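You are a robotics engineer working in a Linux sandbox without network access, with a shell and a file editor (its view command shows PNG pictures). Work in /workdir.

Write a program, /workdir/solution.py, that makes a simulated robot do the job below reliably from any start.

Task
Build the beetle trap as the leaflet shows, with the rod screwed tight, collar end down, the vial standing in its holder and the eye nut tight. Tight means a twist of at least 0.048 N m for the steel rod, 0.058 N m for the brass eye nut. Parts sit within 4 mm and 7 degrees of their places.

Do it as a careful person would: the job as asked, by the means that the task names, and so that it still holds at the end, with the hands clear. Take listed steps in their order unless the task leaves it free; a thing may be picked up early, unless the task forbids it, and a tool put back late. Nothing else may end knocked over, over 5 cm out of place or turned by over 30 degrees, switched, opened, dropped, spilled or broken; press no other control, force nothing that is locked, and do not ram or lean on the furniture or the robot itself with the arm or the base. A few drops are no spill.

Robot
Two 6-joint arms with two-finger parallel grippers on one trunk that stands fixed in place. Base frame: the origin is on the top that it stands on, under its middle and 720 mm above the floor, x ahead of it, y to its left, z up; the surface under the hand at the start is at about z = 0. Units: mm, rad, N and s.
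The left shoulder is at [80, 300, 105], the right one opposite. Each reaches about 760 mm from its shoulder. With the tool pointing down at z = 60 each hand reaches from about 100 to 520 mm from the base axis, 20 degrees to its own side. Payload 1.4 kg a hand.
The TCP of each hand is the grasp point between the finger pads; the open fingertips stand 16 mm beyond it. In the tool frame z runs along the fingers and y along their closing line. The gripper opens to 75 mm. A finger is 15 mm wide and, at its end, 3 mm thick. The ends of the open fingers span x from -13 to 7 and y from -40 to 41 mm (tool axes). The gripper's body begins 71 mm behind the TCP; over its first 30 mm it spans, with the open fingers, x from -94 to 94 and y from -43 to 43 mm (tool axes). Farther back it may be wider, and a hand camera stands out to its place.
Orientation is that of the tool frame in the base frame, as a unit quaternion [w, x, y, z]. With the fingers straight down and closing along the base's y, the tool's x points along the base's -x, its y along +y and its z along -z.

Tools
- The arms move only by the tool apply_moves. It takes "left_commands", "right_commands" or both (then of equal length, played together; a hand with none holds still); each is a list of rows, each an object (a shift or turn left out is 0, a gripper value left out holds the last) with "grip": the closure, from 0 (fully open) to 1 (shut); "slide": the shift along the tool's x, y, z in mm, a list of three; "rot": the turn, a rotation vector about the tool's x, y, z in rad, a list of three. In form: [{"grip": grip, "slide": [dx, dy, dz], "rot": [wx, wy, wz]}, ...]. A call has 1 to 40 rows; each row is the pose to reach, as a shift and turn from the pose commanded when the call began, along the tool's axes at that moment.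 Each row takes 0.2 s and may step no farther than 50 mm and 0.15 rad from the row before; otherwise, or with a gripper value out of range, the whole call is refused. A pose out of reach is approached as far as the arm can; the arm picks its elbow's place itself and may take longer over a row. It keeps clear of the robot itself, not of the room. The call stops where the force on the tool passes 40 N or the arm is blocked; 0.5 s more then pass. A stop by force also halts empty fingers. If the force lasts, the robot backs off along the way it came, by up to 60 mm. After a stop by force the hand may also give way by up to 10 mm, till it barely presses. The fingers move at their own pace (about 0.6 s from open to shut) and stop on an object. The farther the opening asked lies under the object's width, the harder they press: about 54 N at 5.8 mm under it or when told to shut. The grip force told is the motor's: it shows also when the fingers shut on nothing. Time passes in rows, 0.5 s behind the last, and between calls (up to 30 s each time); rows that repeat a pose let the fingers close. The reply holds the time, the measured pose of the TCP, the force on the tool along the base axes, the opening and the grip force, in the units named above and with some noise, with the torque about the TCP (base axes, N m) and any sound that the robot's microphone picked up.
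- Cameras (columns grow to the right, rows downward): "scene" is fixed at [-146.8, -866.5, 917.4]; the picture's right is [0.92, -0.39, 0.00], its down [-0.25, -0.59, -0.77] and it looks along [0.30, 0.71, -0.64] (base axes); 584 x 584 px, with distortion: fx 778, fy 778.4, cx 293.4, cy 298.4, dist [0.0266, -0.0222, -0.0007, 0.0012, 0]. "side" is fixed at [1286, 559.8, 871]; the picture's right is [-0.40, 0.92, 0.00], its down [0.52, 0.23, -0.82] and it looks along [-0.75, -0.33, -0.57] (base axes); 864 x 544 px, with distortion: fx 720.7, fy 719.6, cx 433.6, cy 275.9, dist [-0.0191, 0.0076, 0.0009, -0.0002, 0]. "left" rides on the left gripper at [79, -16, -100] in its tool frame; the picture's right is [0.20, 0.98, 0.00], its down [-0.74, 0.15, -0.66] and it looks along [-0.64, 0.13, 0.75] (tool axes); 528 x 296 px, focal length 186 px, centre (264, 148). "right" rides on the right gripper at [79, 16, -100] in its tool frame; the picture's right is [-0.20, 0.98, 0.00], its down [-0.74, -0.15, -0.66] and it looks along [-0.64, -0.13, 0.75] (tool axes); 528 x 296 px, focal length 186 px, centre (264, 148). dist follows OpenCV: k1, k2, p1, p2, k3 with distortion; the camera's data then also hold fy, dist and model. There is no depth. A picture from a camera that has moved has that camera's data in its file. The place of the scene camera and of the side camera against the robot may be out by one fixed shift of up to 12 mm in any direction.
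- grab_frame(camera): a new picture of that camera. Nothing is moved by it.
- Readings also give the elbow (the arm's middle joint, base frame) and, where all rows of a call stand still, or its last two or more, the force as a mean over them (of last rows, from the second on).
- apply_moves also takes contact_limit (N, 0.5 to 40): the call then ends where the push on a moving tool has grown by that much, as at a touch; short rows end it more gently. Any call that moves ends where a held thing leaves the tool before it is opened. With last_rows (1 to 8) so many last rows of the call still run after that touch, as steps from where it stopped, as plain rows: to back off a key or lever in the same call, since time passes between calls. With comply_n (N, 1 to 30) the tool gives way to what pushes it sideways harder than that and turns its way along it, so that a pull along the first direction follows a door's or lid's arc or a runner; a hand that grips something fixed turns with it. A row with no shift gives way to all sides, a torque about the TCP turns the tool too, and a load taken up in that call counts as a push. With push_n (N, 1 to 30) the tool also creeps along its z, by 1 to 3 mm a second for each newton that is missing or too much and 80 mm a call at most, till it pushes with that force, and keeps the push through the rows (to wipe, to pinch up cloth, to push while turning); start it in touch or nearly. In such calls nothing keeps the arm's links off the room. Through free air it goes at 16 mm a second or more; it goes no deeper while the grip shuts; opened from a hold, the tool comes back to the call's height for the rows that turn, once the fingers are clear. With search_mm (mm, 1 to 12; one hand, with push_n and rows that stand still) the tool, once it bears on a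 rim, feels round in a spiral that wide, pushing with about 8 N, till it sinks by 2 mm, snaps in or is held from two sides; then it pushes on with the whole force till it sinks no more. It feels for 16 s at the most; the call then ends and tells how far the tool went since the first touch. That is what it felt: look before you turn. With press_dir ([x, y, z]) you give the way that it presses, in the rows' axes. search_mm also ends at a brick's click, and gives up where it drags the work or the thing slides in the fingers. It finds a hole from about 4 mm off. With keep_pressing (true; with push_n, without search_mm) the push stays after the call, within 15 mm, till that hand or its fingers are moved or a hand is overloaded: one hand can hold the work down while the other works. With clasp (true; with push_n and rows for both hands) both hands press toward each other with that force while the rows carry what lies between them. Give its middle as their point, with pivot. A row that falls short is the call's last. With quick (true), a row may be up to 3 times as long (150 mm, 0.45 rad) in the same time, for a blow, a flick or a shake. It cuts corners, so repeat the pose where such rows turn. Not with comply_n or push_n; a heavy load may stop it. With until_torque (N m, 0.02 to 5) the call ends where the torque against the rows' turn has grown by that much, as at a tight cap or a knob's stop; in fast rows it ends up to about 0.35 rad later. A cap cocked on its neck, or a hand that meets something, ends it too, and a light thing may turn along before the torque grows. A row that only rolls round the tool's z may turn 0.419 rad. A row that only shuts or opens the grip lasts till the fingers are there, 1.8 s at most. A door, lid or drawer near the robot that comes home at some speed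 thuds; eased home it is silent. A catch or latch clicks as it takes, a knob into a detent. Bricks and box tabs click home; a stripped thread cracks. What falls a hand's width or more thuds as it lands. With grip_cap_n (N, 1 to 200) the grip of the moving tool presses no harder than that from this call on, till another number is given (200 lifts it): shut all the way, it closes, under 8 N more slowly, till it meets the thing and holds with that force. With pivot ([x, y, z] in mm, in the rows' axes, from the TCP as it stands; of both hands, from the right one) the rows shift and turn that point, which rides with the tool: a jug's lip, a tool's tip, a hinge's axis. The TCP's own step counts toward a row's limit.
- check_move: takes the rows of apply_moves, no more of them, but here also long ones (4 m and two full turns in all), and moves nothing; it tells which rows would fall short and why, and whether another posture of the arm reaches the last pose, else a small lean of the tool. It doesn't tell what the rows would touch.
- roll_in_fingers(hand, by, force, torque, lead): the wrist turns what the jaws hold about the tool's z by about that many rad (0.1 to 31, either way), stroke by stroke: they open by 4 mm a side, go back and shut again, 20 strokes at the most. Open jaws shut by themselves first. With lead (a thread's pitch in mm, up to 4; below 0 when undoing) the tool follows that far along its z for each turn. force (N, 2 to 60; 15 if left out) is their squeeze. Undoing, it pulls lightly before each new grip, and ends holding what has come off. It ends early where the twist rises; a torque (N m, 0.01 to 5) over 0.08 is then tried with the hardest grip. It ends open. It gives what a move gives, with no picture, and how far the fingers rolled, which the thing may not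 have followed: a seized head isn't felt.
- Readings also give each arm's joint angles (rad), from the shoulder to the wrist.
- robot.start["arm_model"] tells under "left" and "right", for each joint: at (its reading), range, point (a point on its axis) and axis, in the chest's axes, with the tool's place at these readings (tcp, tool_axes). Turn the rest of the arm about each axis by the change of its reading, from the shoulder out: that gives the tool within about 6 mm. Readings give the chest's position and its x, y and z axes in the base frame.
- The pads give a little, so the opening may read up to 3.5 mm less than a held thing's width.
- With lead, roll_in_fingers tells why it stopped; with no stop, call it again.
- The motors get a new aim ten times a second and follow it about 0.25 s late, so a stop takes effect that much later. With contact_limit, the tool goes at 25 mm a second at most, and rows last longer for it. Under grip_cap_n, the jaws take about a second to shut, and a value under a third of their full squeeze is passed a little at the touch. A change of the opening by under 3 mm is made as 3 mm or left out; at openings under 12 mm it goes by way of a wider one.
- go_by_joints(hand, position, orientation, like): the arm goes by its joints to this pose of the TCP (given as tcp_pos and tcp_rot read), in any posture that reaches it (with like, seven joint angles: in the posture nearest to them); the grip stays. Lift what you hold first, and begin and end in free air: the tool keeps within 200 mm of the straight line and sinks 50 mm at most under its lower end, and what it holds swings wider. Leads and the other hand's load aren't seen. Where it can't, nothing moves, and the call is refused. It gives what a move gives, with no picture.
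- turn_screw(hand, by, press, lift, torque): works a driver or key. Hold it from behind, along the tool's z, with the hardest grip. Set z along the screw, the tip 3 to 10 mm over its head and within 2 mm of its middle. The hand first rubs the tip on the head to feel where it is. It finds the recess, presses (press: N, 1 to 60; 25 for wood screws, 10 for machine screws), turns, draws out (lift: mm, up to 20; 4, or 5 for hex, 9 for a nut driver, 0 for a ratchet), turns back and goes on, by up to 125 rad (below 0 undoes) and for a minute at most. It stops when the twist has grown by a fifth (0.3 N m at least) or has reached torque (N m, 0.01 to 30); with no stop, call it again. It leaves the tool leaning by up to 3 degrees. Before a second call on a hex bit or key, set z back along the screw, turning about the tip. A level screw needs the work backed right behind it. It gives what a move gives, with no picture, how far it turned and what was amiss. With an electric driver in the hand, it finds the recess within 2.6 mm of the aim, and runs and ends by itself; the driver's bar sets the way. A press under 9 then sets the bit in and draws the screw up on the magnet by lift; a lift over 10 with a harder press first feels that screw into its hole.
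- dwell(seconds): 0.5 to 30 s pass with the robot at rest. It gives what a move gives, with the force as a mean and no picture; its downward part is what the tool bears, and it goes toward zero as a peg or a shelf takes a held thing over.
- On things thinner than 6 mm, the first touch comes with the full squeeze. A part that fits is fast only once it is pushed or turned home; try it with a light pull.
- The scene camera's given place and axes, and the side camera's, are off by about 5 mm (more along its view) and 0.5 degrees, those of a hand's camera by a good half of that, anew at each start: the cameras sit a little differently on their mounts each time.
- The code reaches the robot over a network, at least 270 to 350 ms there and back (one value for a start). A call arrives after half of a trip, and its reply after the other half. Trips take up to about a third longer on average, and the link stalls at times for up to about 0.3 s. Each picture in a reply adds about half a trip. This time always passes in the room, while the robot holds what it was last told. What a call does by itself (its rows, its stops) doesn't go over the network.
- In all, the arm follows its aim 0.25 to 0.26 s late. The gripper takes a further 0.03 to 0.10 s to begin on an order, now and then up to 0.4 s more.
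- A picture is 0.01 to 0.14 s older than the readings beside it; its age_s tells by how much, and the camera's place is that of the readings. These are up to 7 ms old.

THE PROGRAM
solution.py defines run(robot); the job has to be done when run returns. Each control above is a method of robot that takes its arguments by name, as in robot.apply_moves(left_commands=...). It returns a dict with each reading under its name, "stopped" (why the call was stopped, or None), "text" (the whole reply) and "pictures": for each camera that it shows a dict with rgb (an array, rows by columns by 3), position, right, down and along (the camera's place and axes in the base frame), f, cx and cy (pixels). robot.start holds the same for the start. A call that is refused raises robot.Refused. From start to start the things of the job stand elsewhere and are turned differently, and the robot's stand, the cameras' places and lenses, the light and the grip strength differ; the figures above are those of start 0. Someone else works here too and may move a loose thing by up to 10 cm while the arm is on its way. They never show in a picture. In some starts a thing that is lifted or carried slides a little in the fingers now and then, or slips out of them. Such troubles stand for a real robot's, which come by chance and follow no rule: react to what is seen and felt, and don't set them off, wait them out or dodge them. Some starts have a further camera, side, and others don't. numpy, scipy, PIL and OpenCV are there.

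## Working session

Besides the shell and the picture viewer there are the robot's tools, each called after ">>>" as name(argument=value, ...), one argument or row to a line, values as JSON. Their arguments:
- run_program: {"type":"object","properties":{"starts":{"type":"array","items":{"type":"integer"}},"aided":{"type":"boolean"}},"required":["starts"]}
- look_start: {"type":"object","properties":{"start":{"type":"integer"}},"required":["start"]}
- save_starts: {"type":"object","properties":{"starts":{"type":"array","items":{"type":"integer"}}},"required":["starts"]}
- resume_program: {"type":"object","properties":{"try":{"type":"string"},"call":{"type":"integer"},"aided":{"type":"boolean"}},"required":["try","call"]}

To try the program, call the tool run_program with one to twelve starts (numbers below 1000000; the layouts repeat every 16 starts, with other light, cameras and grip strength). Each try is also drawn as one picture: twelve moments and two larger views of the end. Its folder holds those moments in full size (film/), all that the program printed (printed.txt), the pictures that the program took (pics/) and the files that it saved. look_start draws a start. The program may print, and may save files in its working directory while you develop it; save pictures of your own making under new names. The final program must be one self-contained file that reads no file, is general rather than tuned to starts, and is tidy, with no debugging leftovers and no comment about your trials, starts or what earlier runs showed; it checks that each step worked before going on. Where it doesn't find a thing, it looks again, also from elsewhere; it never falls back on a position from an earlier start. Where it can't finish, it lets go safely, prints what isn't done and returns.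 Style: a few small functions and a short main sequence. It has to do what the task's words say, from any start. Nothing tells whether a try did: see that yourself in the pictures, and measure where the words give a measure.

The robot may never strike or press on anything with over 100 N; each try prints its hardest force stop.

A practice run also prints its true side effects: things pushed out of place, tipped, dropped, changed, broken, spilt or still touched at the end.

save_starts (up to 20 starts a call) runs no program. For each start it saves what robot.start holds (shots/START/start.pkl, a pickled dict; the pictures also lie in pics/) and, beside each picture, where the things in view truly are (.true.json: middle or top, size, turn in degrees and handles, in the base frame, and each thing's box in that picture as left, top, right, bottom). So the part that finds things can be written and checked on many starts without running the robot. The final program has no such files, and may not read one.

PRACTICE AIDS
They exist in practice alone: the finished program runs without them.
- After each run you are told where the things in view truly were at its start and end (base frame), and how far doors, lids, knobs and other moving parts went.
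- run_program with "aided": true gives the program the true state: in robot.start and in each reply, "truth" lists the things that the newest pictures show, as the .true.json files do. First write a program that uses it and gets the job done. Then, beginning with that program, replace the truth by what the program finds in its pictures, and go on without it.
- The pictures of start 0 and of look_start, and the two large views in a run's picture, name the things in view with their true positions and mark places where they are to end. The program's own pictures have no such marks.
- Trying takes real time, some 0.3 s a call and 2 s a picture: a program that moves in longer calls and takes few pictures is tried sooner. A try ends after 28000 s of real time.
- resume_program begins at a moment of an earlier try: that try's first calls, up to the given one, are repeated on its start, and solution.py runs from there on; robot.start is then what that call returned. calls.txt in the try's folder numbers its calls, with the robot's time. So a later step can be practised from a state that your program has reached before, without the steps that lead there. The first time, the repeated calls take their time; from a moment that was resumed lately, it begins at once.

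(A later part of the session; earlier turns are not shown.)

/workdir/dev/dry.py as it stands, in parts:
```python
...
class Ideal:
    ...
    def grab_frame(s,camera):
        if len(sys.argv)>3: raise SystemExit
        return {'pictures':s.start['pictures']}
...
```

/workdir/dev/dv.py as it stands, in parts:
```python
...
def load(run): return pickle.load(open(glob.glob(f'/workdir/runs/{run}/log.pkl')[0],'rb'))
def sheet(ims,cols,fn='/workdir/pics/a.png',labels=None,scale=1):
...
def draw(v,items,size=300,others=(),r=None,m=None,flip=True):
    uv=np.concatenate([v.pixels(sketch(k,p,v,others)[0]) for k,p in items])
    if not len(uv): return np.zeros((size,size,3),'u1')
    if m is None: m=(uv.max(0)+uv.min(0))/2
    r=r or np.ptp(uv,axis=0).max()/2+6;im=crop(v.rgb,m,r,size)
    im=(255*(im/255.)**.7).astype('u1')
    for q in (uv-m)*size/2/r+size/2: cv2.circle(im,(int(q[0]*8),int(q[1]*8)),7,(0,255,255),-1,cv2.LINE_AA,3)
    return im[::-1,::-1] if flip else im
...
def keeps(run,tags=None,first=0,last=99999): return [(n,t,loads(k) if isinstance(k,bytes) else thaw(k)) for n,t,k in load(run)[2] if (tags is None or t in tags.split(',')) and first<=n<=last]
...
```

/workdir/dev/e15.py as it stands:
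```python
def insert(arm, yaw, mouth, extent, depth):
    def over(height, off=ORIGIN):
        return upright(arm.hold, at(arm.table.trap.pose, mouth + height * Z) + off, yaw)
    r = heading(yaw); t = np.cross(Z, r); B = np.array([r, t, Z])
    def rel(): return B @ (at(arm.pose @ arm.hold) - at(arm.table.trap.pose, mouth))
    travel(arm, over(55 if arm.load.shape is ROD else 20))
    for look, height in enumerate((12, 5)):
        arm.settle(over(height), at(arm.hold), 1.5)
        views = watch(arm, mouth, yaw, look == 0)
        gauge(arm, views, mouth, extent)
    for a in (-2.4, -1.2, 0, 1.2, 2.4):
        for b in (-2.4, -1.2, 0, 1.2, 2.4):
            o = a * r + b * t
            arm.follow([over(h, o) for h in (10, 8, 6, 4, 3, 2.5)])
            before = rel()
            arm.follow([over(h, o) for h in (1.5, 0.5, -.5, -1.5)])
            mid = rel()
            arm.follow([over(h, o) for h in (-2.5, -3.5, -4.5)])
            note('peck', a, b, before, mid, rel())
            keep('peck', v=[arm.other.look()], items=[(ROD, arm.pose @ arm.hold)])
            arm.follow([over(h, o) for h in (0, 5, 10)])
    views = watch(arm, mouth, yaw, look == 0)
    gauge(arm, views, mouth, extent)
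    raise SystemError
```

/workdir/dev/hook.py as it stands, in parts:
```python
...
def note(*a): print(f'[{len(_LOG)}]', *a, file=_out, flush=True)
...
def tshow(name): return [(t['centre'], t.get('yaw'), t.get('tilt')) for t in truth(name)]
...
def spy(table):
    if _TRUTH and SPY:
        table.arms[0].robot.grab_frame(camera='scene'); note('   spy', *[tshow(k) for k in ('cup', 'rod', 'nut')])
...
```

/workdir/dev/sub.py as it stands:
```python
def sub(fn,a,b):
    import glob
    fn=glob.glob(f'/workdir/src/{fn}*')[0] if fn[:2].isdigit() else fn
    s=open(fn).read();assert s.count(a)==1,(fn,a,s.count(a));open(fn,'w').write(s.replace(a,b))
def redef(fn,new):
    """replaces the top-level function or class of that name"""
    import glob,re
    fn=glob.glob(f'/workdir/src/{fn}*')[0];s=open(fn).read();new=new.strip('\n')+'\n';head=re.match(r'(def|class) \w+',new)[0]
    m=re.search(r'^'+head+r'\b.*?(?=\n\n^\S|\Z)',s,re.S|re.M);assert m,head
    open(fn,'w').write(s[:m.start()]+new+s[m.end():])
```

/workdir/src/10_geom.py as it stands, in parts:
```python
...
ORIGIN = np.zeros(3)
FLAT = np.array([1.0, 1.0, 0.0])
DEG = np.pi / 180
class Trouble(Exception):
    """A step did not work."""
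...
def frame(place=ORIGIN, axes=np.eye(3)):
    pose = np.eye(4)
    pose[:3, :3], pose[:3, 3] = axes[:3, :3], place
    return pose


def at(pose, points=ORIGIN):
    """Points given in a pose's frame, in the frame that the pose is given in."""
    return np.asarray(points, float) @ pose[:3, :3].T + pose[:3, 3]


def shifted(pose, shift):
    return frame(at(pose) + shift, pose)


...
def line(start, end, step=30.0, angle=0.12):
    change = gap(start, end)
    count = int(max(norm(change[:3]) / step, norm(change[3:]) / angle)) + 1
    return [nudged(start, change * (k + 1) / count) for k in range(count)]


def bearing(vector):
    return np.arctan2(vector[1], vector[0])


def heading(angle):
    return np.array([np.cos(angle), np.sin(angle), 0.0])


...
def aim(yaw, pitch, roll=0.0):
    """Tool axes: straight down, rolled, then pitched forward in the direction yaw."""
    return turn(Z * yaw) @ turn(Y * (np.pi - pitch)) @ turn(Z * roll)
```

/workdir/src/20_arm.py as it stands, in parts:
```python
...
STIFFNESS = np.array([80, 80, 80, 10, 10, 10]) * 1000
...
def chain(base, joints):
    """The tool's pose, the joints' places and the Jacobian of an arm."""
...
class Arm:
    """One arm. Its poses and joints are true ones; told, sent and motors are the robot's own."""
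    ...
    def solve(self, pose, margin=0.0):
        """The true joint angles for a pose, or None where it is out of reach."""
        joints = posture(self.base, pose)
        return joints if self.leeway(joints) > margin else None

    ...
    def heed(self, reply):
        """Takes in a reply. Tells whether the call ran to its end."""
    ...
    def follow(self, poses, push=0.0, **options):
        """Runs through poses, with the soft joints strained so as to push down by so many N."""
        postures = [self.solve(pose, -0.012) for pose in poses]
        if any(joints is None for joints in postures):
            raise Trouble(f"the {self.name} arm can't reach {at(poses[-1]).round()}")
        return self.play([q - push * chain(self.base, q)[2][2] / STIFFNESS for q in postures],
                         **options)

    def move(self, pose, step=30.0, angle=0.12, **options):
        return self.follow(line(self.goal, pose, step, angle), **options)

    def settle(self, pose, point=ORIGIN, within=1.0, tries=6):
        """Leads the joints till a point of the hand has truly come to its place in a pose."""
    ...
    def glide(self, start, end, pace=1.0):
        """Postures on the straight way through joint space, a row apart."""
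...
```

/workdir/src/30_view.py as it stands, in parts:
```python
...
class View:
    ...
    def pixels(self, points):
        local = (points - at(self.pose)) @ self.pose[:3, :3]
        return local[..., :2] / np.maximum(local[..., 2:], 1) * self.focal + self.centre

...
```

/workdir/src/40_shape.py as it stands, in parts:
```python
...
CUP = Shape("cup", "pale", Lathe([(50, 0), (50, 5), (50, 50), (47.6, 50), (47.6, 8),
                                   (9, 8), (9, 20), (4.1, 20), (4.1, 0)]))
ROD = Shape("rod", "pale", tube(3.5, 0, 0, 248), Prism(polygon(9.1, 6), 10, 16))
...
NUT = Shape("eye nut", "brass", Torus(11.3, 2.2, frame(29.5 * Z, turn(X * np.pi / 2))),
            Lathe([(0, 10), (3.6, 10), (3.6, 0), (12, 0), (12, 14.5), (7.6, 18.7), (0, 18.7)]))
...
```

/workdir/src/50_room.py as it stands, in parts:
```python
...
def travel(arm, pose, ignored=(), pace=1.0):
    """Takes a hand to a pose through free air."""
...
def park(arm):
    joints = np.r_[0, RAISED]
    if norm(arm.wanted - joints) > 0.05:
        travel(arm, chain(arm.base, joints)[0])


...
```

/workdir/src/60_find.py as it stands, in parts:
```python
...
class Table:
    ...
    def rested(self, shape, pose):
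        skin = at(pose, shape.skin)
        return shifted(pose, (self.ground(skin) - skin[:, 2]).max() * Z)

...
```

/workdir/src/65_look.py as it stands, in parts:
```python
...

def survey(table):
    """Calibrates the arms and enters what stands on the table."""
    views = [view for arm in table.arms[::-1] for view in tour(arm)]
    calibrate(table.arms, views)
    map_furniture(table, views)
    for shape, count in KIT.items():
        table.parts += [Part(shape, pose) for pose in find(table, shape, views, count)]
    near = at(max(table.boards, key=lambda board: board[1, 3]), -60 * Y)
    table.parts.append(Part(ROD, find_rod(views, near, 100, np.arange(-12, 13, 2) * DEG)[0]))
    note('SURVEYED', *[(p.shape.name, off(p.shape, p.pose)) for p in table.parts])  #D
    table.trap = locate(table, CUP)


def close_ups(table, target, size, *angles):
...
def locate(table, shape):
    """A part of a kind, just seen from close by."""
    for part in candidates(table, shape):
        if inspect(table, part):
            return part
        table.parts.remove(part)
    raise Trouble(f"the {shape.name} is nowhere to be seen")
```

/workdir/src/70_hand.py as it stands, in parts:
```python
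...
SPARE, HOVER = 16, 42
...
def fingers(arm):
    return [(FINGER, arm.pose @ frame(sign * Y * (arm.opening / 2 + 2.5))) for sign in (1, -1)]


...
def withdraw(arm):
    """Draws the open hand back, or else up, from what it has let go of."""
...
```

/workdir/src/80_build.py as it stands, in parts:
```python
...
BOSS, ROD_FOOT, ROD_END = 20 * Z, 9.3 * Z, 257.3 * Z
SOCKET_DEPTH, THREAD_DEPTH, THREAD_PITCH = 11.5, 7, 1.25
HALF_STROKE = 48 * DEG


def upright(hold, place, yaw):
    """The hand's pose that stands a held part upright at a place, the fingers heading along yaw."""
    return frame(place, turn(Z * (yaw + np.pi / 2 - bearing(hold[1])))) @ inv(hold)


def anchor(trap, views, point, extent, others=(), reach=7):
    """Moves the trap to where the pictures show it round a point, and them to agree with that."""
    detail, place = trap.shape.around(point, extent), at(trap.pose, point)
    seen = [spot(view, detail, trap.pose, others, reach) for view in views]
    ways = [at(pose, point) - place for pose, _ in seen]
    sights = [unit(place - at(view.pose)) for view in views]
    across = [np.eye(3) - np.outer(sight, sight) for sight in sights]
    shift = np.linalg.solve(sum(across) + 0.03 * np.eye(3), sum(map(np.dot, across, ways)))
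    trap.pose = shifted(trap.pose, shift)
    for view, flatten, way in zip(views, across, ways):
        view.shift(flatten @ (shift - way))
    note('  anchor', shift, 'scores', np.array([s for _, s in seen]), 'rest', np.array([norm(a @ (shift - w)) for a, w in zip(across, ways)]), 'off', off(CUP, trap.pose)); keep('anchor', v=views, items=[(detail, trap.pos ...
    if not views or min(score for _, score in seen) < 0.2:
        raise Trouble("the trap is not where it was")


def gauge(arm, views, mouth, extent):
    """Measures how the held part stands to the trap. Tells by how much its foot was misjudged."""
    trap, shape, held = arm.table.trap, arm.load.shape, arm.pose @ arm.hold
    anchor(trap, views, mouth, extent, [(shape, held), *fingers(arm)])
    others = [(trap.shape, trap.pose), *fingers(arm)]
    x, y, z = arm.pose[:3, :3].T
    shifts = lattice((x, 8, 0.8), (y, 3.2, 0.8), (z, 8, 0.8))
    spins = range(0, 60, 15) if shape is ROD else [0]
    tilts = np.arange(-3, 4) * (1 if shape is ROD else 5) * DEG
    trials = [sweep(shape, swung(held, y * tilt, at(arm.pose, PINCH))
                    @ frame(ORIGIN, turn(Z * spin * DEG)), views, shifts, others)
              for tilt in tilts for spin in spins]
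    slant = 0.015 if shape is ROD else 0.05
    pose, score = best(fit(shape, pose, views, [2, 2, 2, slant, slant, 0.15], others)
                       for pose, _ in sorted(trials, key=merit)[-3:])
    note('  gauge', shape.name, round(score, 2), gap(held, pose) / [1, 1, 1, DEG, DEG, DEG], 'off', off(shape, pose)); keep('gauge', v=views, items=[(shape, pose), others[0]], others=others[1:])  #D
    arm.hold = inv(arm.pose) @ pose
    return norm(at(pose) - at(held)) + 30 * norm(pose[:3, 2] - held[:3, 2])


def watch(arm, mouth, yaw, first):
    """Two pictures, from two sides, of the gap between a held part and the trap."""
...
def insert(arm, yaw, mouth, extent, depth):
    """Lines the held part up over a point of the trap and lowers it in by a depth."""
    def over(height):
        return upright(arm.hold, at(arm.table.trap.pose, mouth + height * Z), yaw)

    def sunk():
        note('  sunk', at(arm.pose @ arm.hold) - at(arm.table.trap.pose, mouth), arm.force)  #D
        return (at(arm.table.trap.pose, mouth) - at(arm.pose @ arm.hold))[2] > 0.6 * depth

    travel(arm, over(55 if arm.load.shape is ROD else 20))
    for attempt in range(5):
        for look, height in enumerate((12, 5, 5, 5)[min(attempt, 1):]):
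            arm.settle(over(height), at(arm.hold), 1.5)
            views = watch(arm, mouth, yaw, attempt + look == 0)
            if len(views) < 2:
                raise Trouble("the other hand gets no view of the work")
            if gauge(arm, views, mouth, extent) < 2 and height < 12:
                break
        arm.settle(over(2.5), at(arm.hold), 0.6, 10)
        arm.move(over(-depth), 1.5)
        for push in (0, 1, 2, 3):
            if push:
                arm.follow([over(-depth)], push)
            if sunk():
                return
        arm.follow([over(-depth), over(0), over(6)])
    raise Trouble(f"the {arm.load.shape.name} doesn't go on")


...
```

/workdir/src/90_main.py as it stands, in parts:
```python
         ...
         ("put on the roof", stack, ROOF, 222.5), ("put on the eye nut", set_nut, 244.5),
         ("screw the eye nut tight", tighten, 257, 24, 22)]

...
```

```bash
cd /workdir; grep -v "cand\|board\|route\|vantage\|settled" runs/023_start1/out.txt | cut -c1-200
```

```text
[63] ===== 0 stand the rod in the cup t 127.6 cpu 0
[67] inspect rod ['left', 'left'] 1.38 None off 1.2,-0.5,-0.2 t91/90
[69] chosen rod left 0.6 pitch 80 q [-18.  37. -10.  73.  -4. -18.]
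[72] last look [-0.53  1.49 -0.48] [0.6  0.83] off 0.7,1.1,-0.7 t90/90
[76] gripped 6.8
[85]   anchor [-2.96 -0.12  3.64] scores [0.58 0.57] rest [0.13 0.2 ] off -2.0,-0.4,2.3 t1/0
[85]   gauge rod 0.73 [-2.55 -2.21  1.03 -0.3   0.32  2.57] off -0.8,-0.6,2.3 t0/0
[90]   anchor [ 1.64  1.22 -2.28] scores [0.54 0.54] rest [0.62 0.62] off -0.3,0.8,-0.0 t1/0
[90]   gauge rod 0.71 [ 0.69  0.71 -1.6  -0.07  0.35 -0.01] off 0.4,-0.4,1.2 t0/1
[93] peck -2.4 -2.4 [-2.08 -1.69  1.88] [-1.03 -2.51  0.78] [ 0.19 -3.53  0.47]
[98] peck -2.4 -1.2 [-3.48 -2.17  2.64] [-1.77 -3.14  0.92] [-0.43 -4.01  0.57]
[103] peck -2.4 0 [-3.48 -1.04  2.04] [-1.72 -2.18  0.89] [-0.9  -2.81  0.78]
[108] peck -2.4 1.2 [-3.2   0.19  1.65] [-1.54 -0.41  1.21] [-0.9  -0.48  0.3 ]
[113] peck -2.4 2.4 [-3.18  1.51  1.35] [-1.19  0.7   1.02] [-0.23  0.48 -0.85]
[118] peck -1.2 -2.4 [-1.49 -2.34  2.87] [-0.19 -3.32  0.84] [ 1.25 -4.23  0.72]
[123] peck -1.2 -1.2 [-2.46 -1.79  2.32] [-0.7  -2.9   0.76] [ 1.54 -3.91  0.67]
[128] peck -1.2 0 [-3.1  -0.2   1.75] [-0.73 -0.95  0.19] [-1.09 -0.34 -3.61]
[133] peck -1.2 1.2 [-1.5   0.86  2.95] [-0.94  0.49 -1.84] [-0.68  0.35 -5.63]
[138] peck -1.2 2.4 [-7.72  4.91 -5.24] [-5.39  4.47 -5.92] [-2.7   2.88 -5.86]
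[143] peck 0 -2.4 [-4.74  5.66 -5.12] [-3.6   5.09 -5.37] [-0.73  4.5  -5.21]
[148] peck 0 -1.2 [-4.54  4.55 -4.53] [-2.29  3.74 -4.68] [-0.16  3.84 -4.8 ]
[153] peck 0 0 [-3.77  3.99 -4.21] [-1.83  3.46 -4.47] [-0.32  3.24 -4.21]
[158] peck 0 1.2 [-5.08  5.91 -4.11] [-3.17  4.89 -4.14] [-0.3   3.78 -4.19]
[163] peck 0 2.4 [-4.17  5.43 -3.9 ] [-3.36  4.92 -4.17] [-1.23  4.67 -4.1 ]
[168] peck 1.2 -2.4 [-4.27  5.06 -3.42] [-0.04  4.3  -3.14] [ 0.53  4.28 -3.2 ]
[173] peck 1.2 -1.2 [-2.64  4.6  -3.29] [-0.22  3.56 -3.26] [ 1.05  2.94 -3.39]
[178] peck 1.2 0 [-2.95  4.98 -3.09] [-1.92  4.34 -3.46] [ 1.06  2.7  -3.58]
[183] peck 1.2 1.2 [-1.12  3.36 -3.44] [-0.39  2.94 -3.49] [ 2.01  1.44 -3.54]
[188] peck 1.2 2.4 [-3.69  4.09 -3.35] [-1.06  3.34 -3.59] [ 0.66  3.23 -3.65]
[193] peck 2.4 -2.4 [-1.11  3.4  -2.97] [ 1.55  2.18 -3.21] [ 3.03  1.99 -3.14]
[198] peck 2.4 -1.2 [-1.21  3.38 -3.14] [ 0.7   2.47 -3.3 ] [ 3.85  0.76 -3.3 ]
[203] peck 2.4 0 [-0.69  2.93 -3.06] [ 0.19  2.38 -3.25] [ 2.16  1.63 -3.48]
[208] peck 2.4 1.2 [-1.67  3.19 -3.16] [ 0.86  2.26 -3.32] [ 3.64  0.53 -3.42]
[213] peck 2.4 2.4 [-1.76  5.03 -3.26] [ 0.64  4.25 -3.39] [ 2.32  3.15 -3.47]
[220]   anchor [-5.26  6.75  3.06] scores [0.43 0.38] rest [0.43 0.53] off 2.4,-0.4,-1.0 t1/5
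[220]   gauge rod 0.76 [-9.56  3.16  0.99  1.19  3.33 -1.73] off -0.6,-0.5,1.9 t5/5
[220] real 332 cpu 12
```

```bash
cd /workdir; ./py - <<'E'
from dv import *
K=keeps('023_start1','peck,anchor')
A=[k for n,t,k in K if t=='anchor'][1]
I=[];lab=[]
cup=A['items'][0][1]
for n,t,k in [x for x in K if x[1]=='peck'][:10]:
    v=k['v'][0];v.pose=A['v'][-1].pose;m=v.pixels(at(cup,BOSS+5*Z))
    I+=[draw(v,k['items'],300,(),26,m)];lab+=[n]
sheet(I,5,labels=lab)
E
```

```text
(no output)
```

View /workdir/pics/a.png

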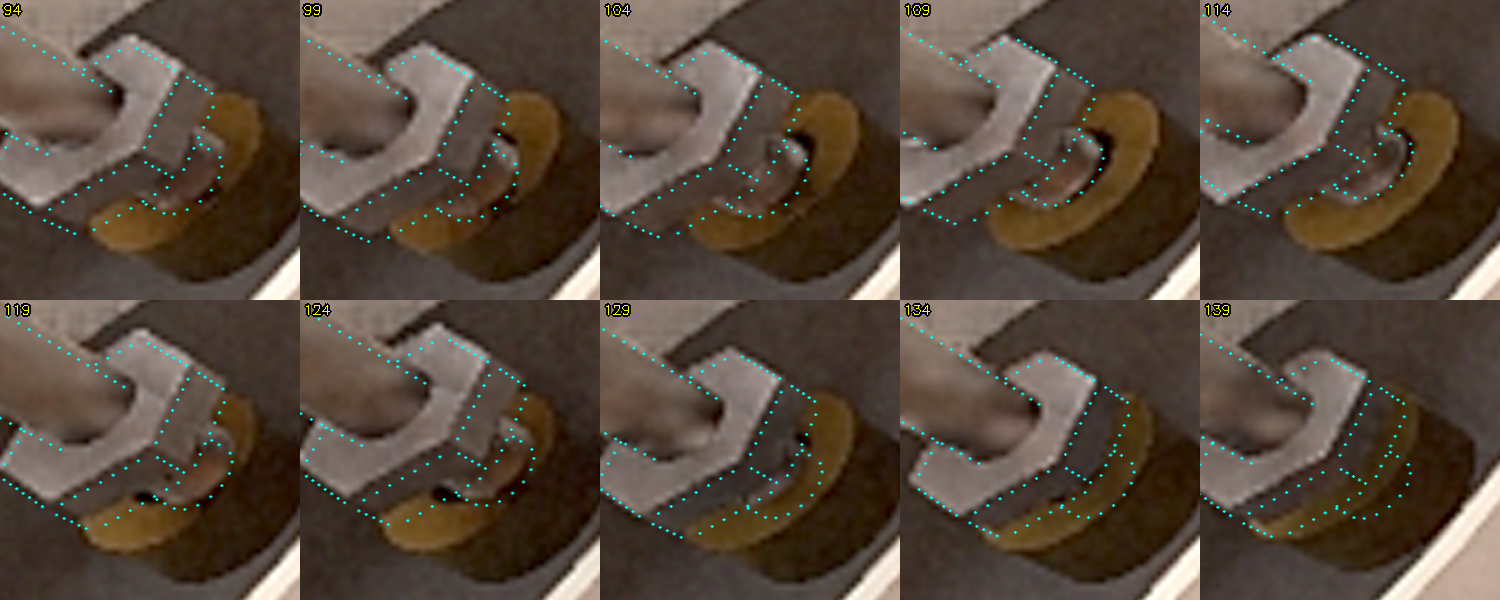

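```bash
cd /workdir; cat > dev/e16.py <<'E'
WL = [0.0]
_play = Arm.play
def play(self, postures, opening=None, **options):
    q = np.array(postures); q[:-1, 3:] += WL[0] * np.diff(q, axis=0)[:, 3:]
    return _play(self, list(q), opening, **options)
Arm.play = play
def tighten(table, height, width, force):
    arm, trap = table.builder, table.trap
    ahead = bearing(at(trap.pose) - arm.foot); home = at(trap.pose, BOSS) * FLAT + height * Z; place = home
    def arc(a, b, n): return [frame(p, aim(ahead + angle, 72 * DEG)) @ frame(-4 * Z) for p, angle in zip(np.linspace(a, b, n), np.linspace(45 * DEG, -45 * DEG, n))]
    def tr(tag):
        arm.robot.grab_frame(camera='scene'); note('    ', tag, tshow('cup'), tshow('rod'), 'hand', at(arm.pose, 4 * Z) - home, arm.force, arm.reply[arm.name + '_wrist_torque'][2])
    park(arm.other)
    arm.grip(width + SPARE)
    travel(arm, arc(place, place, 14)[-1] @ frame(-55 * Z))
    for wl, n, push in [(0, 14, 0), (0, 14, 0), (.44, 14, 0), (.44, 14, 0), (.44, 14, 3), (.44, 14, 3), (0, 14, 3), (0, 14, 3), (.44, 28, 3), (.44, 28, 3), (.44, 14, 6), (.44, 14, 6), (.44, 14, 6), (.44, 14, 6), (.44, 14, 3), (.44, 14, 0)]:
        poses = arc(place, place, 14); WL[0] = wl
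        arm.follow(line(arm.goal, poses[-1])[:-1] + poses[::-1])
        m = arm.motors; arm.heed(arm.robot.dwell(seconds=0.5))
        note('STROKE', wl, n, push, 'rest', (arm.motors - m) * 1000, 'speed', (arm.solve(poses[0]) - arm.solve(poses[1])) * 1000)
        arm.settle(poses[0], within=1.5, tries=2)
        arm.grip(0, force)
        if abs(arm.opening - width) > 4: raise Trouble('miss')
        grip = at(inv(arm.pose), place) * [1, 0, 1]
        poses = arc(place, home, n)
        if push: arm.follow(poses[:1], push / 2)
        arm.follow(poses, push); tr('end')
        if push: arm.follow(poses[-1:], push / 2); arm.follow(poses[-1:])
        place = at(arm.pose, grip) * FLAT + height * Z
        arm.grip(width + SPARE); tr('open'); note('     place', place, grip)
    withdraw(arm)
    raise SystemError
E
./mk e16.py 021_start1 155
```

```text
(no output)
```

>>> resume_program(
  try="021_start1",
  call=155,
  aided=true,
)

```text
start 1: the program crashed; ended at 466 s after 83 calls; force stops 0; side effects: none; picture: runs/024_start1/film.png
truly, at the start (base frame, mm): white collecting cup middle [360.0, 29.0, 25.0], turned 40.0 degrees; green strainer middle [123.0, -45.0, 8.0], turned 21.0 degrees; black spacer middle [243.0, -95.0, 8.0], turned -92.0 degrees; red funnel middle [194.0, 405.0, 16.0], turned -119.0 degrees; black spacer middle [374.0, -77.0, 8.0], turned -56.0 degrees; red funnel middle [365.0, 252.0, 24.0], turned -90.0 degrees; black spacer middle [223.0, -345.0, 16.0], turned 66.0 degrees; red funnel middle [448.0, 393.0, 21.0], turned -102.0 degrees; yellow lure holder middle [526.0, -397.0, 19.0], turned -46.0 degrees; brown lure vial middle [261.0, -379.0, 16.0], turned 85.0 degrees; white rain roof middle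 [427.0, -278.0, 19.0], turned 179.0 degrees; steel rod middle [367.0, 171.0, 24.0], turned -90.0 degrees; brass eye nut middle [486.0, -37.0, 9.0], turned 161.0 degrees; funnel board middle [365.0, 260.0, 15.0], turned -90.0 degrees; roof board middle [365.0, -230.0, 15.0], turned -90.0 degrees; beetle trap leaflet middle [616.0, 15.0, 133.0], turned -90.0 degrees
truly, at the end (base frame, mm): white collecting cup middle [375.0, 24.0, 25.0], turned -4.0 degrees; green strainer middle [123.0, -45.0, 8.0], turned 21.0 degrees; black spacer middle [243.0, -95.0, 8.0], turned -92.0 degrees; red funnel middle [194.0, 405.0, 16.0], turned -119.0 degrees; black spacer middle [374.0, -77.0, 8.0], turned -56.0 degrees; red funnel middle [365.0, 252.0, 24.0], turned -90.0 degrees; black spacer middle [223.0, -345.0, 16.0], turned 66.0 degrees; red funnel middle [448.0, 393.0, 21.0], turned -102.0 degrees; yellow lure holder middle [526.0, -397.0, 19.0], turned -46.0 degrees; brown lure vial middle [261.0, -379.0, 16.0], turned 85.0 degrees; white rain roof middle [427.0, -278.0, 19.0], turned 179.0 degrees; steel rod middle [375.0, 24.0, 133.0], turned -47.0 degrees; brass eye nut middle [486.0, -37.0, 9.0], turned 161.0 degrees; beetle trap leaflet middle [616.0, 15.0, 133.0], turned -90.0 degrees; funnel board middle [365.0, 260.0, 15.0], turned -90.0 degrees; roof board middle [365.0, -230.0, 15.0], turned -90.0 degrees
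truly, parts that move: corn mill crank turns from 0 (shut) to 360 (open) degrees: -0 at the start, -0 to -0 on the way, -0 at the end
Traceback (most recent call last):
  File "solution.py", line 1759, in run
    try: _run(robot)
         ~~~~^^^^^^^
  File "solution.py", line 1642, in run
    step(table, *arguments)
    ~~~~^^^^^^^^^^^^^^^^^^^
  File "solution.py", line 1614, in tighten
    stroke(arm, poses, width, force, 3)
    ~~~~~~^^^^^^^^^^^^^^^^^^^^^^^^^^^^^
  File "solution.py", line 1600, in stroke
    raise Trouble("the fingers missed their hold")
<run_path>.Trouble: the fingers missed their hold
```

```bash
cd /workdir; echo "STEPS[1] = ('x', tighten, 125, 7, 200)" >> dev/e16.py; ./mk e16.py 021_start1 155
```

```text
(no output)
```

>>> resume_program(
  try="021_start1",
  call=155,
  aided=true,
)

```text
start 1: the program ran to its end; ended at 595 s after 178 calls; force stops 0; side effects: none; picture: runs/025_start1/film.png
truly, at the start (base frame, mm): white collecting cup middle [360.0, 29.0, 25.0], turned 40.0 degrees; green strainer middle [123.0, -45.0, 8.0], turned 21.0 degrees; black spacer middle [243.0, -95.0, 8.0], turned -92.0 degrees; red funnel middle [194.0, 405.0, 16.0], turned -119.0 degrees; black spacer middle [374.0, -77.0, 8.0], turned -56.0 degrees; red funnel middle [365.0, 252.0, 24.0], turned -90.0 degrees; black spacer middle [223.0, -345.0, 16.0], turned 66.0 degrees; red funnel middle [448.0, 393.0, 21.0], turned -102.0 degrees; yellow lure holder middle [526.0, -397.0, 19.0], turned -46.0 degrees; brown lure vial middle [261.0, -379.0, 16.0], turned 85.0 degrees; white rain roof middle [427.0, -278.0, 19.0], turned 179.0 degrees; steel rod middle [367.0, 171.0, 24.0], turned -90.0 degrees; brass eye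 nut middle [486.0, -37.0, 9.0], turned 161.0 degrees; funnel board middle [365.0, 260.0, 15.0], turned -90.0 degrees; roof board middle [365.0, -230.0, 15.0], turned -90.0 degrees; beetle trap leaflet middle [616.0, 15.0, 133.0], turned -90.0 degrees
truly, at the end (base frame, mm): white collecting cup middle [343.0, 37.0, 25.0], turned 66.0 degrees; green strainer middle [123.0, -45.0, 8.0], turned 21.0 degrees; black spacer middle [243.0, -95.0, 8.0], turned -92.0 degrees; red funnel middle [194.0, 405.0, 16.0], turned -119.0 degrees; black spacer middle [374.0, -77.0, 8.0], turned -56.0 degrees; red funnel middle [365.0, 252.0, 24.0], turned -90.0 degrees; black spacer middle [223.0, -345.0, 16.0], turned 66.0 degrees; red funnel middle [448.0, 393.0, 21.0], turned -102.0 degrees; yellow lure holder middle [526.0, -397.0, 19.0], turned -46.0 degrees; brown lure vial middle [261.0, -379.0, 16.0], turned 85.0 degrees; white rain roof middle [427.0, -278.0, 19.0], turned 179.0 degrees; steel rod middle [343.0, 37.0, 133.0], turned -101.0 degrees; brass eye nut middle [486.0, -37.0, 9.0], turned 161.0 degrees; funnel board middle [365.0, 260.0, 15.0], turned -90.0 degrees; beetle trap leaflet middle [616.0, 15.0, 133.0], turned -90.0 degrees; roof board middle [365.0, -230.0, 15.0], turned -90.0 degrees
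```

```bash
cd /workdir; grep -v "cand\|board\|route\|vantage\|settled" runs/025_start1/out.txt | sed 's/  */ /g;s/\.0\b//g' | cut -c1-200
```

```text
[155] ===== 1 x t 311.8 cpu 0
[160] STROKE 0 14 0 rest [ 0.36 -0.18 -0.13 -0.44 -0.76 1.78] speed [ -28.74 65.5 -98.68 158.56 123.22 -150.14]
[166] end [([359, 29, 25], 30, 0)] [([359, 28, 136], 92, 1)] hand [ 0.48 -0.49 -0.74] [-7.8 -0.4 -0.1] 0.13
[168] open [([359, 29, 25], 30, 0)] [([359, 29, 136], 92, 0)] hand [ 0.38 -0.47 -0.52] [ 0. -0.5 1. ] 0.01
[168] place [358.91 28.03 125. ] [-0.69 0. 4.38]
[170] STROKE 0 14 0 rest [ 0.3 -0.38 -0.16 -0.22 -0.24 -0.08] speed [ -28.62 65.37 -98.88 158.87 123.11 -150.09]
[174] end [([359, 28, 26], 29, 1)] [([358, 27, 136], 2, 1)] hand [-0.22 -1.28 -0.97] [-7. 0.9 0.1] 0.13
[176] open [([359, 28, 25], 29, 0)] [([359, 28, 136], 2, 0)] hand [-0.37 -1.21 -0.64] [-1. 1. 1.1] 0.06
[176] place [358.16 28.21 125. ] [-0.26 0. 3.51]
[178] STROKE 0.44 14 0 rest [ 0.85 2.68 -1.51 2.53 0.4 -2.83] speed [ -28.57 65.6 -99.1 159.51 122.94 -150.73]
[182] end [([359, 28, 25], 27, 1)] [([359, 27, 136], -87, 1)] hand [ 0.59 -0.48 -0.78] [-6.6 0.8 -0.2] 0.17
[184] open [([359, 28, 25], 27, 0)] [([359, 28, 136], -87, 0)] hand [ 1.08 -0.88 -1.66] [-3.1 -0.5 -1.3] 0.07
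[184] place [358.98 28.8 125. ] [-0.67 -0. 3.59]
[186] STROKE 0.44 14 0 rest [ 0.78 -1.04 -0. 0.2 -1.86 2.07] speed [ -28.75 65.32 -98.57 158.19 123.32 -149.71]
[190] end [([359, 28, 25], 25, 0)] [([359, 28, 135], -177, 0)] hand [ 0.89 -0.39 -0.95] [-3.9 -0.5 -0.5] 0.09
[192] open [([360, 28, 25], 25, 0)] [([360, 28, 135], -177, 0)] hand [ 2.28 -0.99 -1.34] [-2.3 -0.1 -1.1] 0.07
[192] place [359.28 28.88 125. ] [-0.88 -0. 3.53]
[194] STROKE 0.44 14 3 rest [ 0.66 -0.35 -0.2 -0.04 0.02 1. ] speed [ -28.79 65.23 -98.42 157.82 123.42 -149.4 ]
[200] end [([361, 28, 25], 22, 0)] [([360, 28, 135], 94, 1)] hand [ 1.41 0.7 -0.47] [-3.9 -0.8 1.3] 0.05
[204] open [([361, 28, 25], 22, 0)] [([361, 28, 135], 93, 0)] hand [ 2.37 0.06 -0.59] [-0.5 0. -1.2] 0
[204] place [360.72 28.19 125. ] [-0.47 0. 4.59]
[206] STROKE 0.44 14 3 rest [-0.6 -0.14 -2.55 1.34 1.42 -1.23] speed [ -28.82 64.8 -98.15 156.89 123.66 -148.35]
[212] end [([356, 29, 26], 28, 1)] [([357, 28, 135], 3, 1)] hand [-1.43 -0.08 -1.22] [-6.8 0.7 0.1] 0.1
[216] open [([356, 29, 25], 29, 0)] [([356, 29, 135], 3, 0)] hand [-0.26 0.04 -0.76] [-0.5 0.1 0.3] -0.05
[216] place [357.34 29.47 125. ] [-0.23 0. 3.11]
[218] STROKE 0 14 3 rest [ 0.22 -0.75 -0.06 -0.29 -1.52 1.85] speed [ -28.69 65.83 -98.94 159.37 123.01 -150.99]
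[225] end [([356, 29, 25], 29, 0)] [([356, 29, 134], -87, 0)] hand [-2.33 0.14 -2.86] [-7.5 -0.9 0. ] 0.14
[229] open [([356, 29, 25], 29, 0)] [([356, 29, 134], -87, 0)] hand [-2.11 0.5 -2.15] [-1.4 0.1 -0.5] 0.01
[229] place [356.31 28.89 125. ] [-1.91 0. 4.14]
[231] STROKE 0 14 3 rest [ 0.47 -0.59 -0.12 -0.35 -1.1 1.74] speed [ -28.49 66.18 -99.55 160.92 122.56 -152.21]
[237] end [([358, 29, 25], 26, 0)] [([358, 28, 134], -177, 1)] hand [-0.51 0.11 -0.25] [-2. -0.9 -0.2] 0.11
[241] open [([358, 29, 25], 26, 0)] [([358, 29, 134], -177, 0)] hand [-0.79 -0.35 0.17] [ 0.6 -0.2 0.7] 0
[241] place [357.68 28.48 125. ] [-0.05 -0. 4.25]
[243] STROKE 0.44 28 3 rest [-0.65 7.31 -6.03 3.47 7.91 2.06] speed [ -28.57 65.75 -99.18 159.8 122.86 -151.07]
[248] end [([356, 29, 25], 29, 1)] [([356, 28, 134], 93, 1)] hand [-2.23 -0.37 -1.75] [-9. 0.9 1.5] 0.14
[252] open [([356, 30, 25], 29, 0)] [([356, 30, 134], 93, 0)] hand [-1.06 -0.98 1.03] [-2.3 0.5 0.9] 0.02
[252] place [356.31 29.5 125. ] [-0.42 -0. 2.85]
[254] STROKE 0.44 28 3 rest [ 0.47 -0.33 -0.13 -0.01 -0.75 2.05] speed [ -28.59 66.16 -99.32 160.43 122.71 -151.96]
[260] end [([359, 29, 26], 25, 1)] [([359, 28, 134], 3, 1)] hand [ 0.78 0.12 -1.23] [-8.4 1.1 1.1] 0.12
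[264] open [([358, 29, 25], 25, 0)] [([358, 29, 133], 2, 0)] hand [ 1.51 -0.56 0.38] [-1.4 1.2 0. ] -0.03
[264] place [359.29 28.48 125. ] [-0.36 0. 4.27]
[266] STROKE 0.44 14 6 rest [ 0.43 -0.86 0.17 0.26 -1.45 2.15] speed [ -28.73 65.24 -98.57 158.13 123.33 -149.55]
[271] end [([361, 30, 25], 23, 0)] [([361, 30, 133], -87, 0)] hand [ 2.2 0.71 -1.25] [-4.3 -1.4 4.6] 0.15
[275] open [([361, 30, 25], 23, 0)] [([361, 30, 133], -87, 0)] hand [ 2.36 -0.06 0.55] [0.9 0.6 0.8] 0
[275] place [360.78 29.22 125. ] [ 0.45 -0. 3.96]
[277] STROKE 0.44 14 6 rest [ 0.08 -0.17 0.16 0.12 0.14 0.05] speed [ -28.99 64.75 -97.75 156.03 123.93 -147.88]
[283] end [([345, 23, 27], -8, 2)] [([348, 25, 134], -174, 2)] hand [-9.72 -2.37 -1.51] [-8.8 -2.6 2.8] 0.14
[287] open [([345, 22, 25], -7, 0)] [([345, 22, 133], -174, 0)] hand [-8.6 -2.72 -0.09] [-2.1 0.3 -0.8] -0.08
[287] place [349.18 26.18 125. ] [-0.75 -0. 3.8 ]
[289] STROKE 0.44 14 6 rest [ 0.77 -0.32 -0.03 0.06 -0.2 -0.02] speed [ -27.3 68.67 -103.46 171.04 119.68 -160.54]
[294] end [([336, 35, 27], -54, 3)] [([342, 34, 135], 140, 3)] hand [-15.74 -1.97 0.95] [0. 0.4 9.2] 0.14
[298] open [([339, 36, 25], -53, 0)] [([339, 36, 133], 140, 0)] hand [-10.38 -1.69 2.32] [-4.4 0.3 0.8] -0.05
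[298] place [345.04 27.53 125. ] [0.64 0. 3.86]
[300] STROKE 0.44 14 6 rest [ 1.43 1.11 -1.23 1.61 -0.73 -0.2 ] speed [ -27.04 70.13 -104.73 174.85 118.63 -164.44]
[306] end [([330, 30, 29], -139, 5)] [([339, 28, 136], 54, 5)] hand [-18.71 -4.65 -0.02] [-9.5 1.8 7.7] 0.18
[310] open [([331, 31, 28], -139, 3)] [([337, 31, 135], 54, 3)] hand [-12.13 -4.07 -0.23] [-4.8 1. 0.9] -0.09
[310] place [340.9 23.45 125. ] [-0.44 -0. 4.48]
[312] STROKE 0.44 14 3 rest [ 0.1 -0.04 0.36 -1.79 0.13 0.06] speed [ -25.92 71.82 -108.22 183.46 116.15 -170.94]
[318] end [([341, 43, 28], 142, 3)] [([347, 40, 135], -25, 4)] hand [-10.4 0.54 -1.58] [-10.6 2. 3.3] 0.2
[322] open [([340, 44, 25], 142, 1)] [([341, 44, 133], -25, 1)] hand [-7.49 -0.81 0.92] [-1.2 0.5 -0.6] -0.02
[322] place [348.76 29.74 125. ] [-1.34 -0. 2.84]
[324] STROKE 0.44 14 0 rest [-0.04 -0.2 0.03 -0.5 -0.14 1.89] speed [ -27.82 68.72 -102.27 168.6 120.43 -159.46]
[330] end [([344, 36, 27], 66, 2)] [([348, 36, 134], -101, 2)] hand [-11.19 -2.67 1.02] [-5.4 0. -0.9] 0.18
[332] open [([343, 37, 25], 66, 0)] [([343, 37, 133], -101, 0)] hand [-10.9 -1.67 0.54] [-1.4 -0.1 -0.7] -0.01
[332] place [347.26 25.25 125. ] [-0.55 0. 5.07]
[333] real 317 cpu 1
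```

```bash
cd /workdir; ./py - <<'E'
from sub import *
sub('80','''    shift = np.linalg.solve(sum(across) + 0.03 * np.eye(3), sum(map(np.dot, across, ways)))''','''    shift = np.linalg.solve(sum(across) + np.diag([0.1, 0.1, 100]), sum(map(np.dot, across, ways)))''')
sub('65','''    table.trap = locate(table, CUP)
''','''    table.trap = locate(table, CUP)
    table.trap.pose = table.rested(CUP, frame(table.trap.middle))
''')
redef('80','''
def insert(arm, yaw, mouth, extent, depth):
    """Lines the held part up over a point of the trap and lowers it in by a depth."""
    def over(height):
        return upright(arm.hold, at(arm.table.trap.pose, mouth + height * Z), yaw)

    def offset():
        return at(arm.pose @ arm.hold) - at(arm.table.trap.pose, mouth)

    travel(arm, over(55 if arm.load.shape is ROD else 20))
    for attempt in range(5):
        for look, height in enumerate((12, 5, 5, 5)[min(attempt, 1):]):
            arm.settle(over(height), at(arm.hold), 2, 3)
            if gauge(arm, watch(arm, mouth, yaw, attempt + look == 0), mouth, extent) < 2 < 12 - height:
                break
        arm.settle(over(2.5), at(arm.hold), 1, 3)
        shift = ORIGIN
        for k in range(10):  # on the rim, the part slides to and fro till it sinks
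            arm.move(shifted(over(-7), shift), 1.5)
            note('  feel', k, shift, offset())  #D
            if offset()[2] < -3.3:
                arm.move(shifted(over(-depth), offset() * FLAT), 2, push=0.5)
                note('  sunk', offset())  #D
            if offset()[2] < -0.6 * depth:
                return
            shift = np.clip(shift + 1.1 * np.sqrt(k) * heading(2.4 * k) - offset(), -6, 6) * FLAT
        arm.follow([over(0), over(6), over(9)])
    raise Trouble(f"the {arm.load.shape.name} doesn't go on")
''')
sub('80','''    anchor(trap, views, mouth, extent, [(shape, held), *fingers(arm)])
''','''    if len(views) < 2:
        raise Trouble("the other hand gets no view of the work")
    anchor(trap, views, mouth, extent, [(shape, held), *fingers(arm)])
''')
redef('80','''
def stroke(arm, yaws, home, screw, push):
    """Turns the open hand back round the trap, grips, turns forward and opens.

    Tells how far the hand was forced aside, as it is when a tight thread takes the trap along.
    """
    def arc(end):
        return [frame(place + height * Z, aim(yaw, pitch * DEG)) @ frame(-4 * Z)
                for place, yaw in zip(np.linspace(at(trap.pose), end, len(yaws)), yaws)]

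    trap, (height, width, pitch, force) = arm.table.trap, SCREWS[screw]
    poses = arc(at(trap.pose))
    arm.follow(line(arm.goal, poses[-1])[:-1] + poses[::-1])
    arm.settle(poses[0], within=1.5, tries=2)
    arm.grip(0, force)
    if abs(arm.opening - width) > 4:
        raise Trouble(f"the fingers missed the {screw.name}")
    poses, pinch = arc(home), at(inv(arm.pose) @ trap.pose, height * Z) * [1, 0, 1]
    for stage in np.array_split(poses, 3 if push else 1):
        arm.follow(stage, push)
        aside = norm((at(arm.pose) - at(stage[-1])) * FLAT)
        note('  stroke', arm.opening, push, at(arm.pose) - at(stage[-1]), arm.force, arm.reply[arm.name + '_wrist_torque'][2])  #D
        if aside > FORCED:
            break
    if push:
        arm.follow(stage[-1:])
    trap.pose = shifted(trap.pose, (at(arm.pose, pinch) - at(trap.pose)) * FLAT)
    arm.grip(width + 2 * SPARE)
    return aside
''')
redef('80','''
def tighten(table, screw):
    """Screws the rod or the nut home. The last strokes press the trap down so that it resists."""
    arm, home = table.builder, at(table.trap.pose)
    height, width, pitch, _ = SCREWS[screw]
    poses = {yaw: frame(home + height * Z, aim(yaw, pitch * DEG))
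             for yaw in bearing(home - arm.foot) + np.linspace(HALF_STROKE, -HALF_STROKE, 15)}
    yaws = [yaw for yaw in poses if arm.solve(poses[yaw], 0.06) is not None]
    park(arm.other)
    arm.grip(width + 2 * SPARE)
    travel(arm, poses[yaws[-1]] @ frame(-55 * Z))
    sweep_angle = yaws[0] - yaws[-1]
    for turned in np.arange(0, THREAD_TURNS + 0.7, sweep_angle / (2 * np.pi)):
        last = turned > THREAD_TURNS - 0.5
        aside = stroke(arm, yaws, home, screw, 5 * last)
        spy(table)  #D
        if last and aside > FORCED:
            break
    withdraw(arm)
''')
sub('80','''SOCKET_DEPTH, THREAD_DEPTH, THREAD_PITCH = 11.5, 7, 1.25
HALF_STROKE = 48 * DEG
''','''SOCKET_DEPTH, THREAD_DEPTH, THREAD_TURNS = 11.5, 7, 3
HALF_STROKE, FORCED = 48 * DEG, 8
SCREWS = {  # the height and width at the grip, the hand's pitch and its squeeze
    ROD: (125, 7, 72, 200), NUT: (256, 24, 60, 22)}
''')
sub('90','tighten, 125, 7, 200)','tighten, ROD)')
sub('90','tighten, 257, 24, 22)','tighten, NUT)')
# push is ramped inside follow
sub('20','''        return self.play([q - push * chain(self.base, q)[2][2] / STIFFNESS for q in postures],
                         **options)
''','''        postures = [q - push * chain(self.base, q)[2][2] / STIFFNESS for q in postures]
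        return self.play(self.glide(self.wanted, postures[0])[:-2] + postures, **options)
''')
sub('90','''        survey(table)
''','''        survey(table)
    table.trap.pose = table.rested(CUP, frame(at(table.trap.pose, BOSS)))  #D
''')
E
SPY=1 ./mk - 021_start1 63
```

```text
(no output)
```

>>> resume_program(
  try="021_start1",
  call=63,
  aided=true,
)

```text
start 1: the program crashed; ended at 686 s after 311 calls; force stops 0; side effects: none; picture: runs/026_start1/film.png
truly, at the start (base frame, mm): white collecting cup middle [360.0, 29.0, 25.0], turned 40.0 degrees; green strainer middle [123.0, -45.0, 8.0], turned 21.0 degrees; black spacer middle [243.0, -95.0, 8.0], turned -92.0 degrees; red funnel middle [194.0, 405.0, 16.0], turned -119.0 degrees; black spacer middle [374.0, -77.0, 8.0], turned -56.0 degrees; red funnel middle [365.0, 252.0, 24.0], turned -90.0 degrees; black spacer middle [223.0, -345.0, 16.0], turned 66.0 degrees; red funnel middle [448.0, 393.0, 21.0], turned -102.0 degrees; yellow lure holder middle [526.0, -397.0, 19.0], turned -46.0 degrees; brown lure vial middle [261.0, -379.0, 16.0], turned 85.0 degrees; white rain roof middle [427.0, -278.0, 19.0], turned 179.0 degrees; steel rod middle [367.0, 171.0, 24.0], turned -90.0 degrees; brass eye nut middle [486.0, -37.0, 9.0], turned 161.0 degrees; funnel board middle [365.0, 260.0, 15.0], turned -90.0 degrees; roof board middle [365.0, -230.0, 15.0], turned -90.0 degrees; beetle trap leaflet middle [616.0, 15.0, 133.0], turned -90.0 degrees
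truly, at the end (base frame, mm): white collecting cup middle [365.0, 28.0, 25.0], turned -83.0 degrees; green strainer middle [366.0, 28.0, 33.0], turned 48.0 degrees; black spacer middle [243.0, -95.0, 8.0], turned -92.0 degrees; red funnel middle [194.0, 405.0, 16.0], turned -119.0 degrees; black spacer middle [355.0, 17.0, 72.0], turned -45.0 degrees; red funnel middle [366.0, 28.0, 73.0], turned -105.0 degrees; black spacer middle [365.0, 28.0, 49.0], turned 154.0 degrees; red funnel middle [448.0, 393.0, 21.0], turned -102.0 degrees; yellow lure holder middle [526.0, -397.0, 19.0], turned -46.0 degrees; brown lure vial middle [261.0, -379.0, 16.0], turned 85.0 degrees; white rain roof middle [427.0, -278.0, 19.0], turned 180.0 degrees; steel rod middle [365.0, 28.0, 133.0], turned 109.0 degrees; brass eye nut middle [486.0, -37.0, 9.0], turned 161.0 degrees; funnel board middle [365.0, 260.0, 15.0], turned -90.0 degrees; beetle trap leaflet middle [616.0, 15.0, 133.0], turned -90.0 degrees; roof board middle [365.0, -230.0, 15.0], turned -90.0 degrees
truly, parts that move: corn mill crank turns from 0 (shut) to 360 (open) degrees: -0 at the start, -0 to -0 on the way, -0 at the end
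Traceback (most recent call last):
  File "solution.py", line 1751, in run
    try: _run(robot)
         ~~~~^^^^^^^
  File "solution.py", line 1666, in run
    step(table, *arguments)
    ~~~~^^^^^^^^^^^^^^^^^^^
  File "solution.py", line 1564, in stack
    finish(arm, level * Z)
    ~~~~~~^^^^^^^^^^^^^^^^
  File "solution.py", line 1555, in finish
    if abs(standing(arm.table, part, seat)) > 4:
           ~~~~~~~~^^^^^^^^^^^^^^^^^^^^^^^
  File "solution.py", line 1539, in standing
    raise Trouble(f"the {shape.name} is not to be seen in its place")
<run_path>.Trouble: the spacer is not to be seen in its place
```

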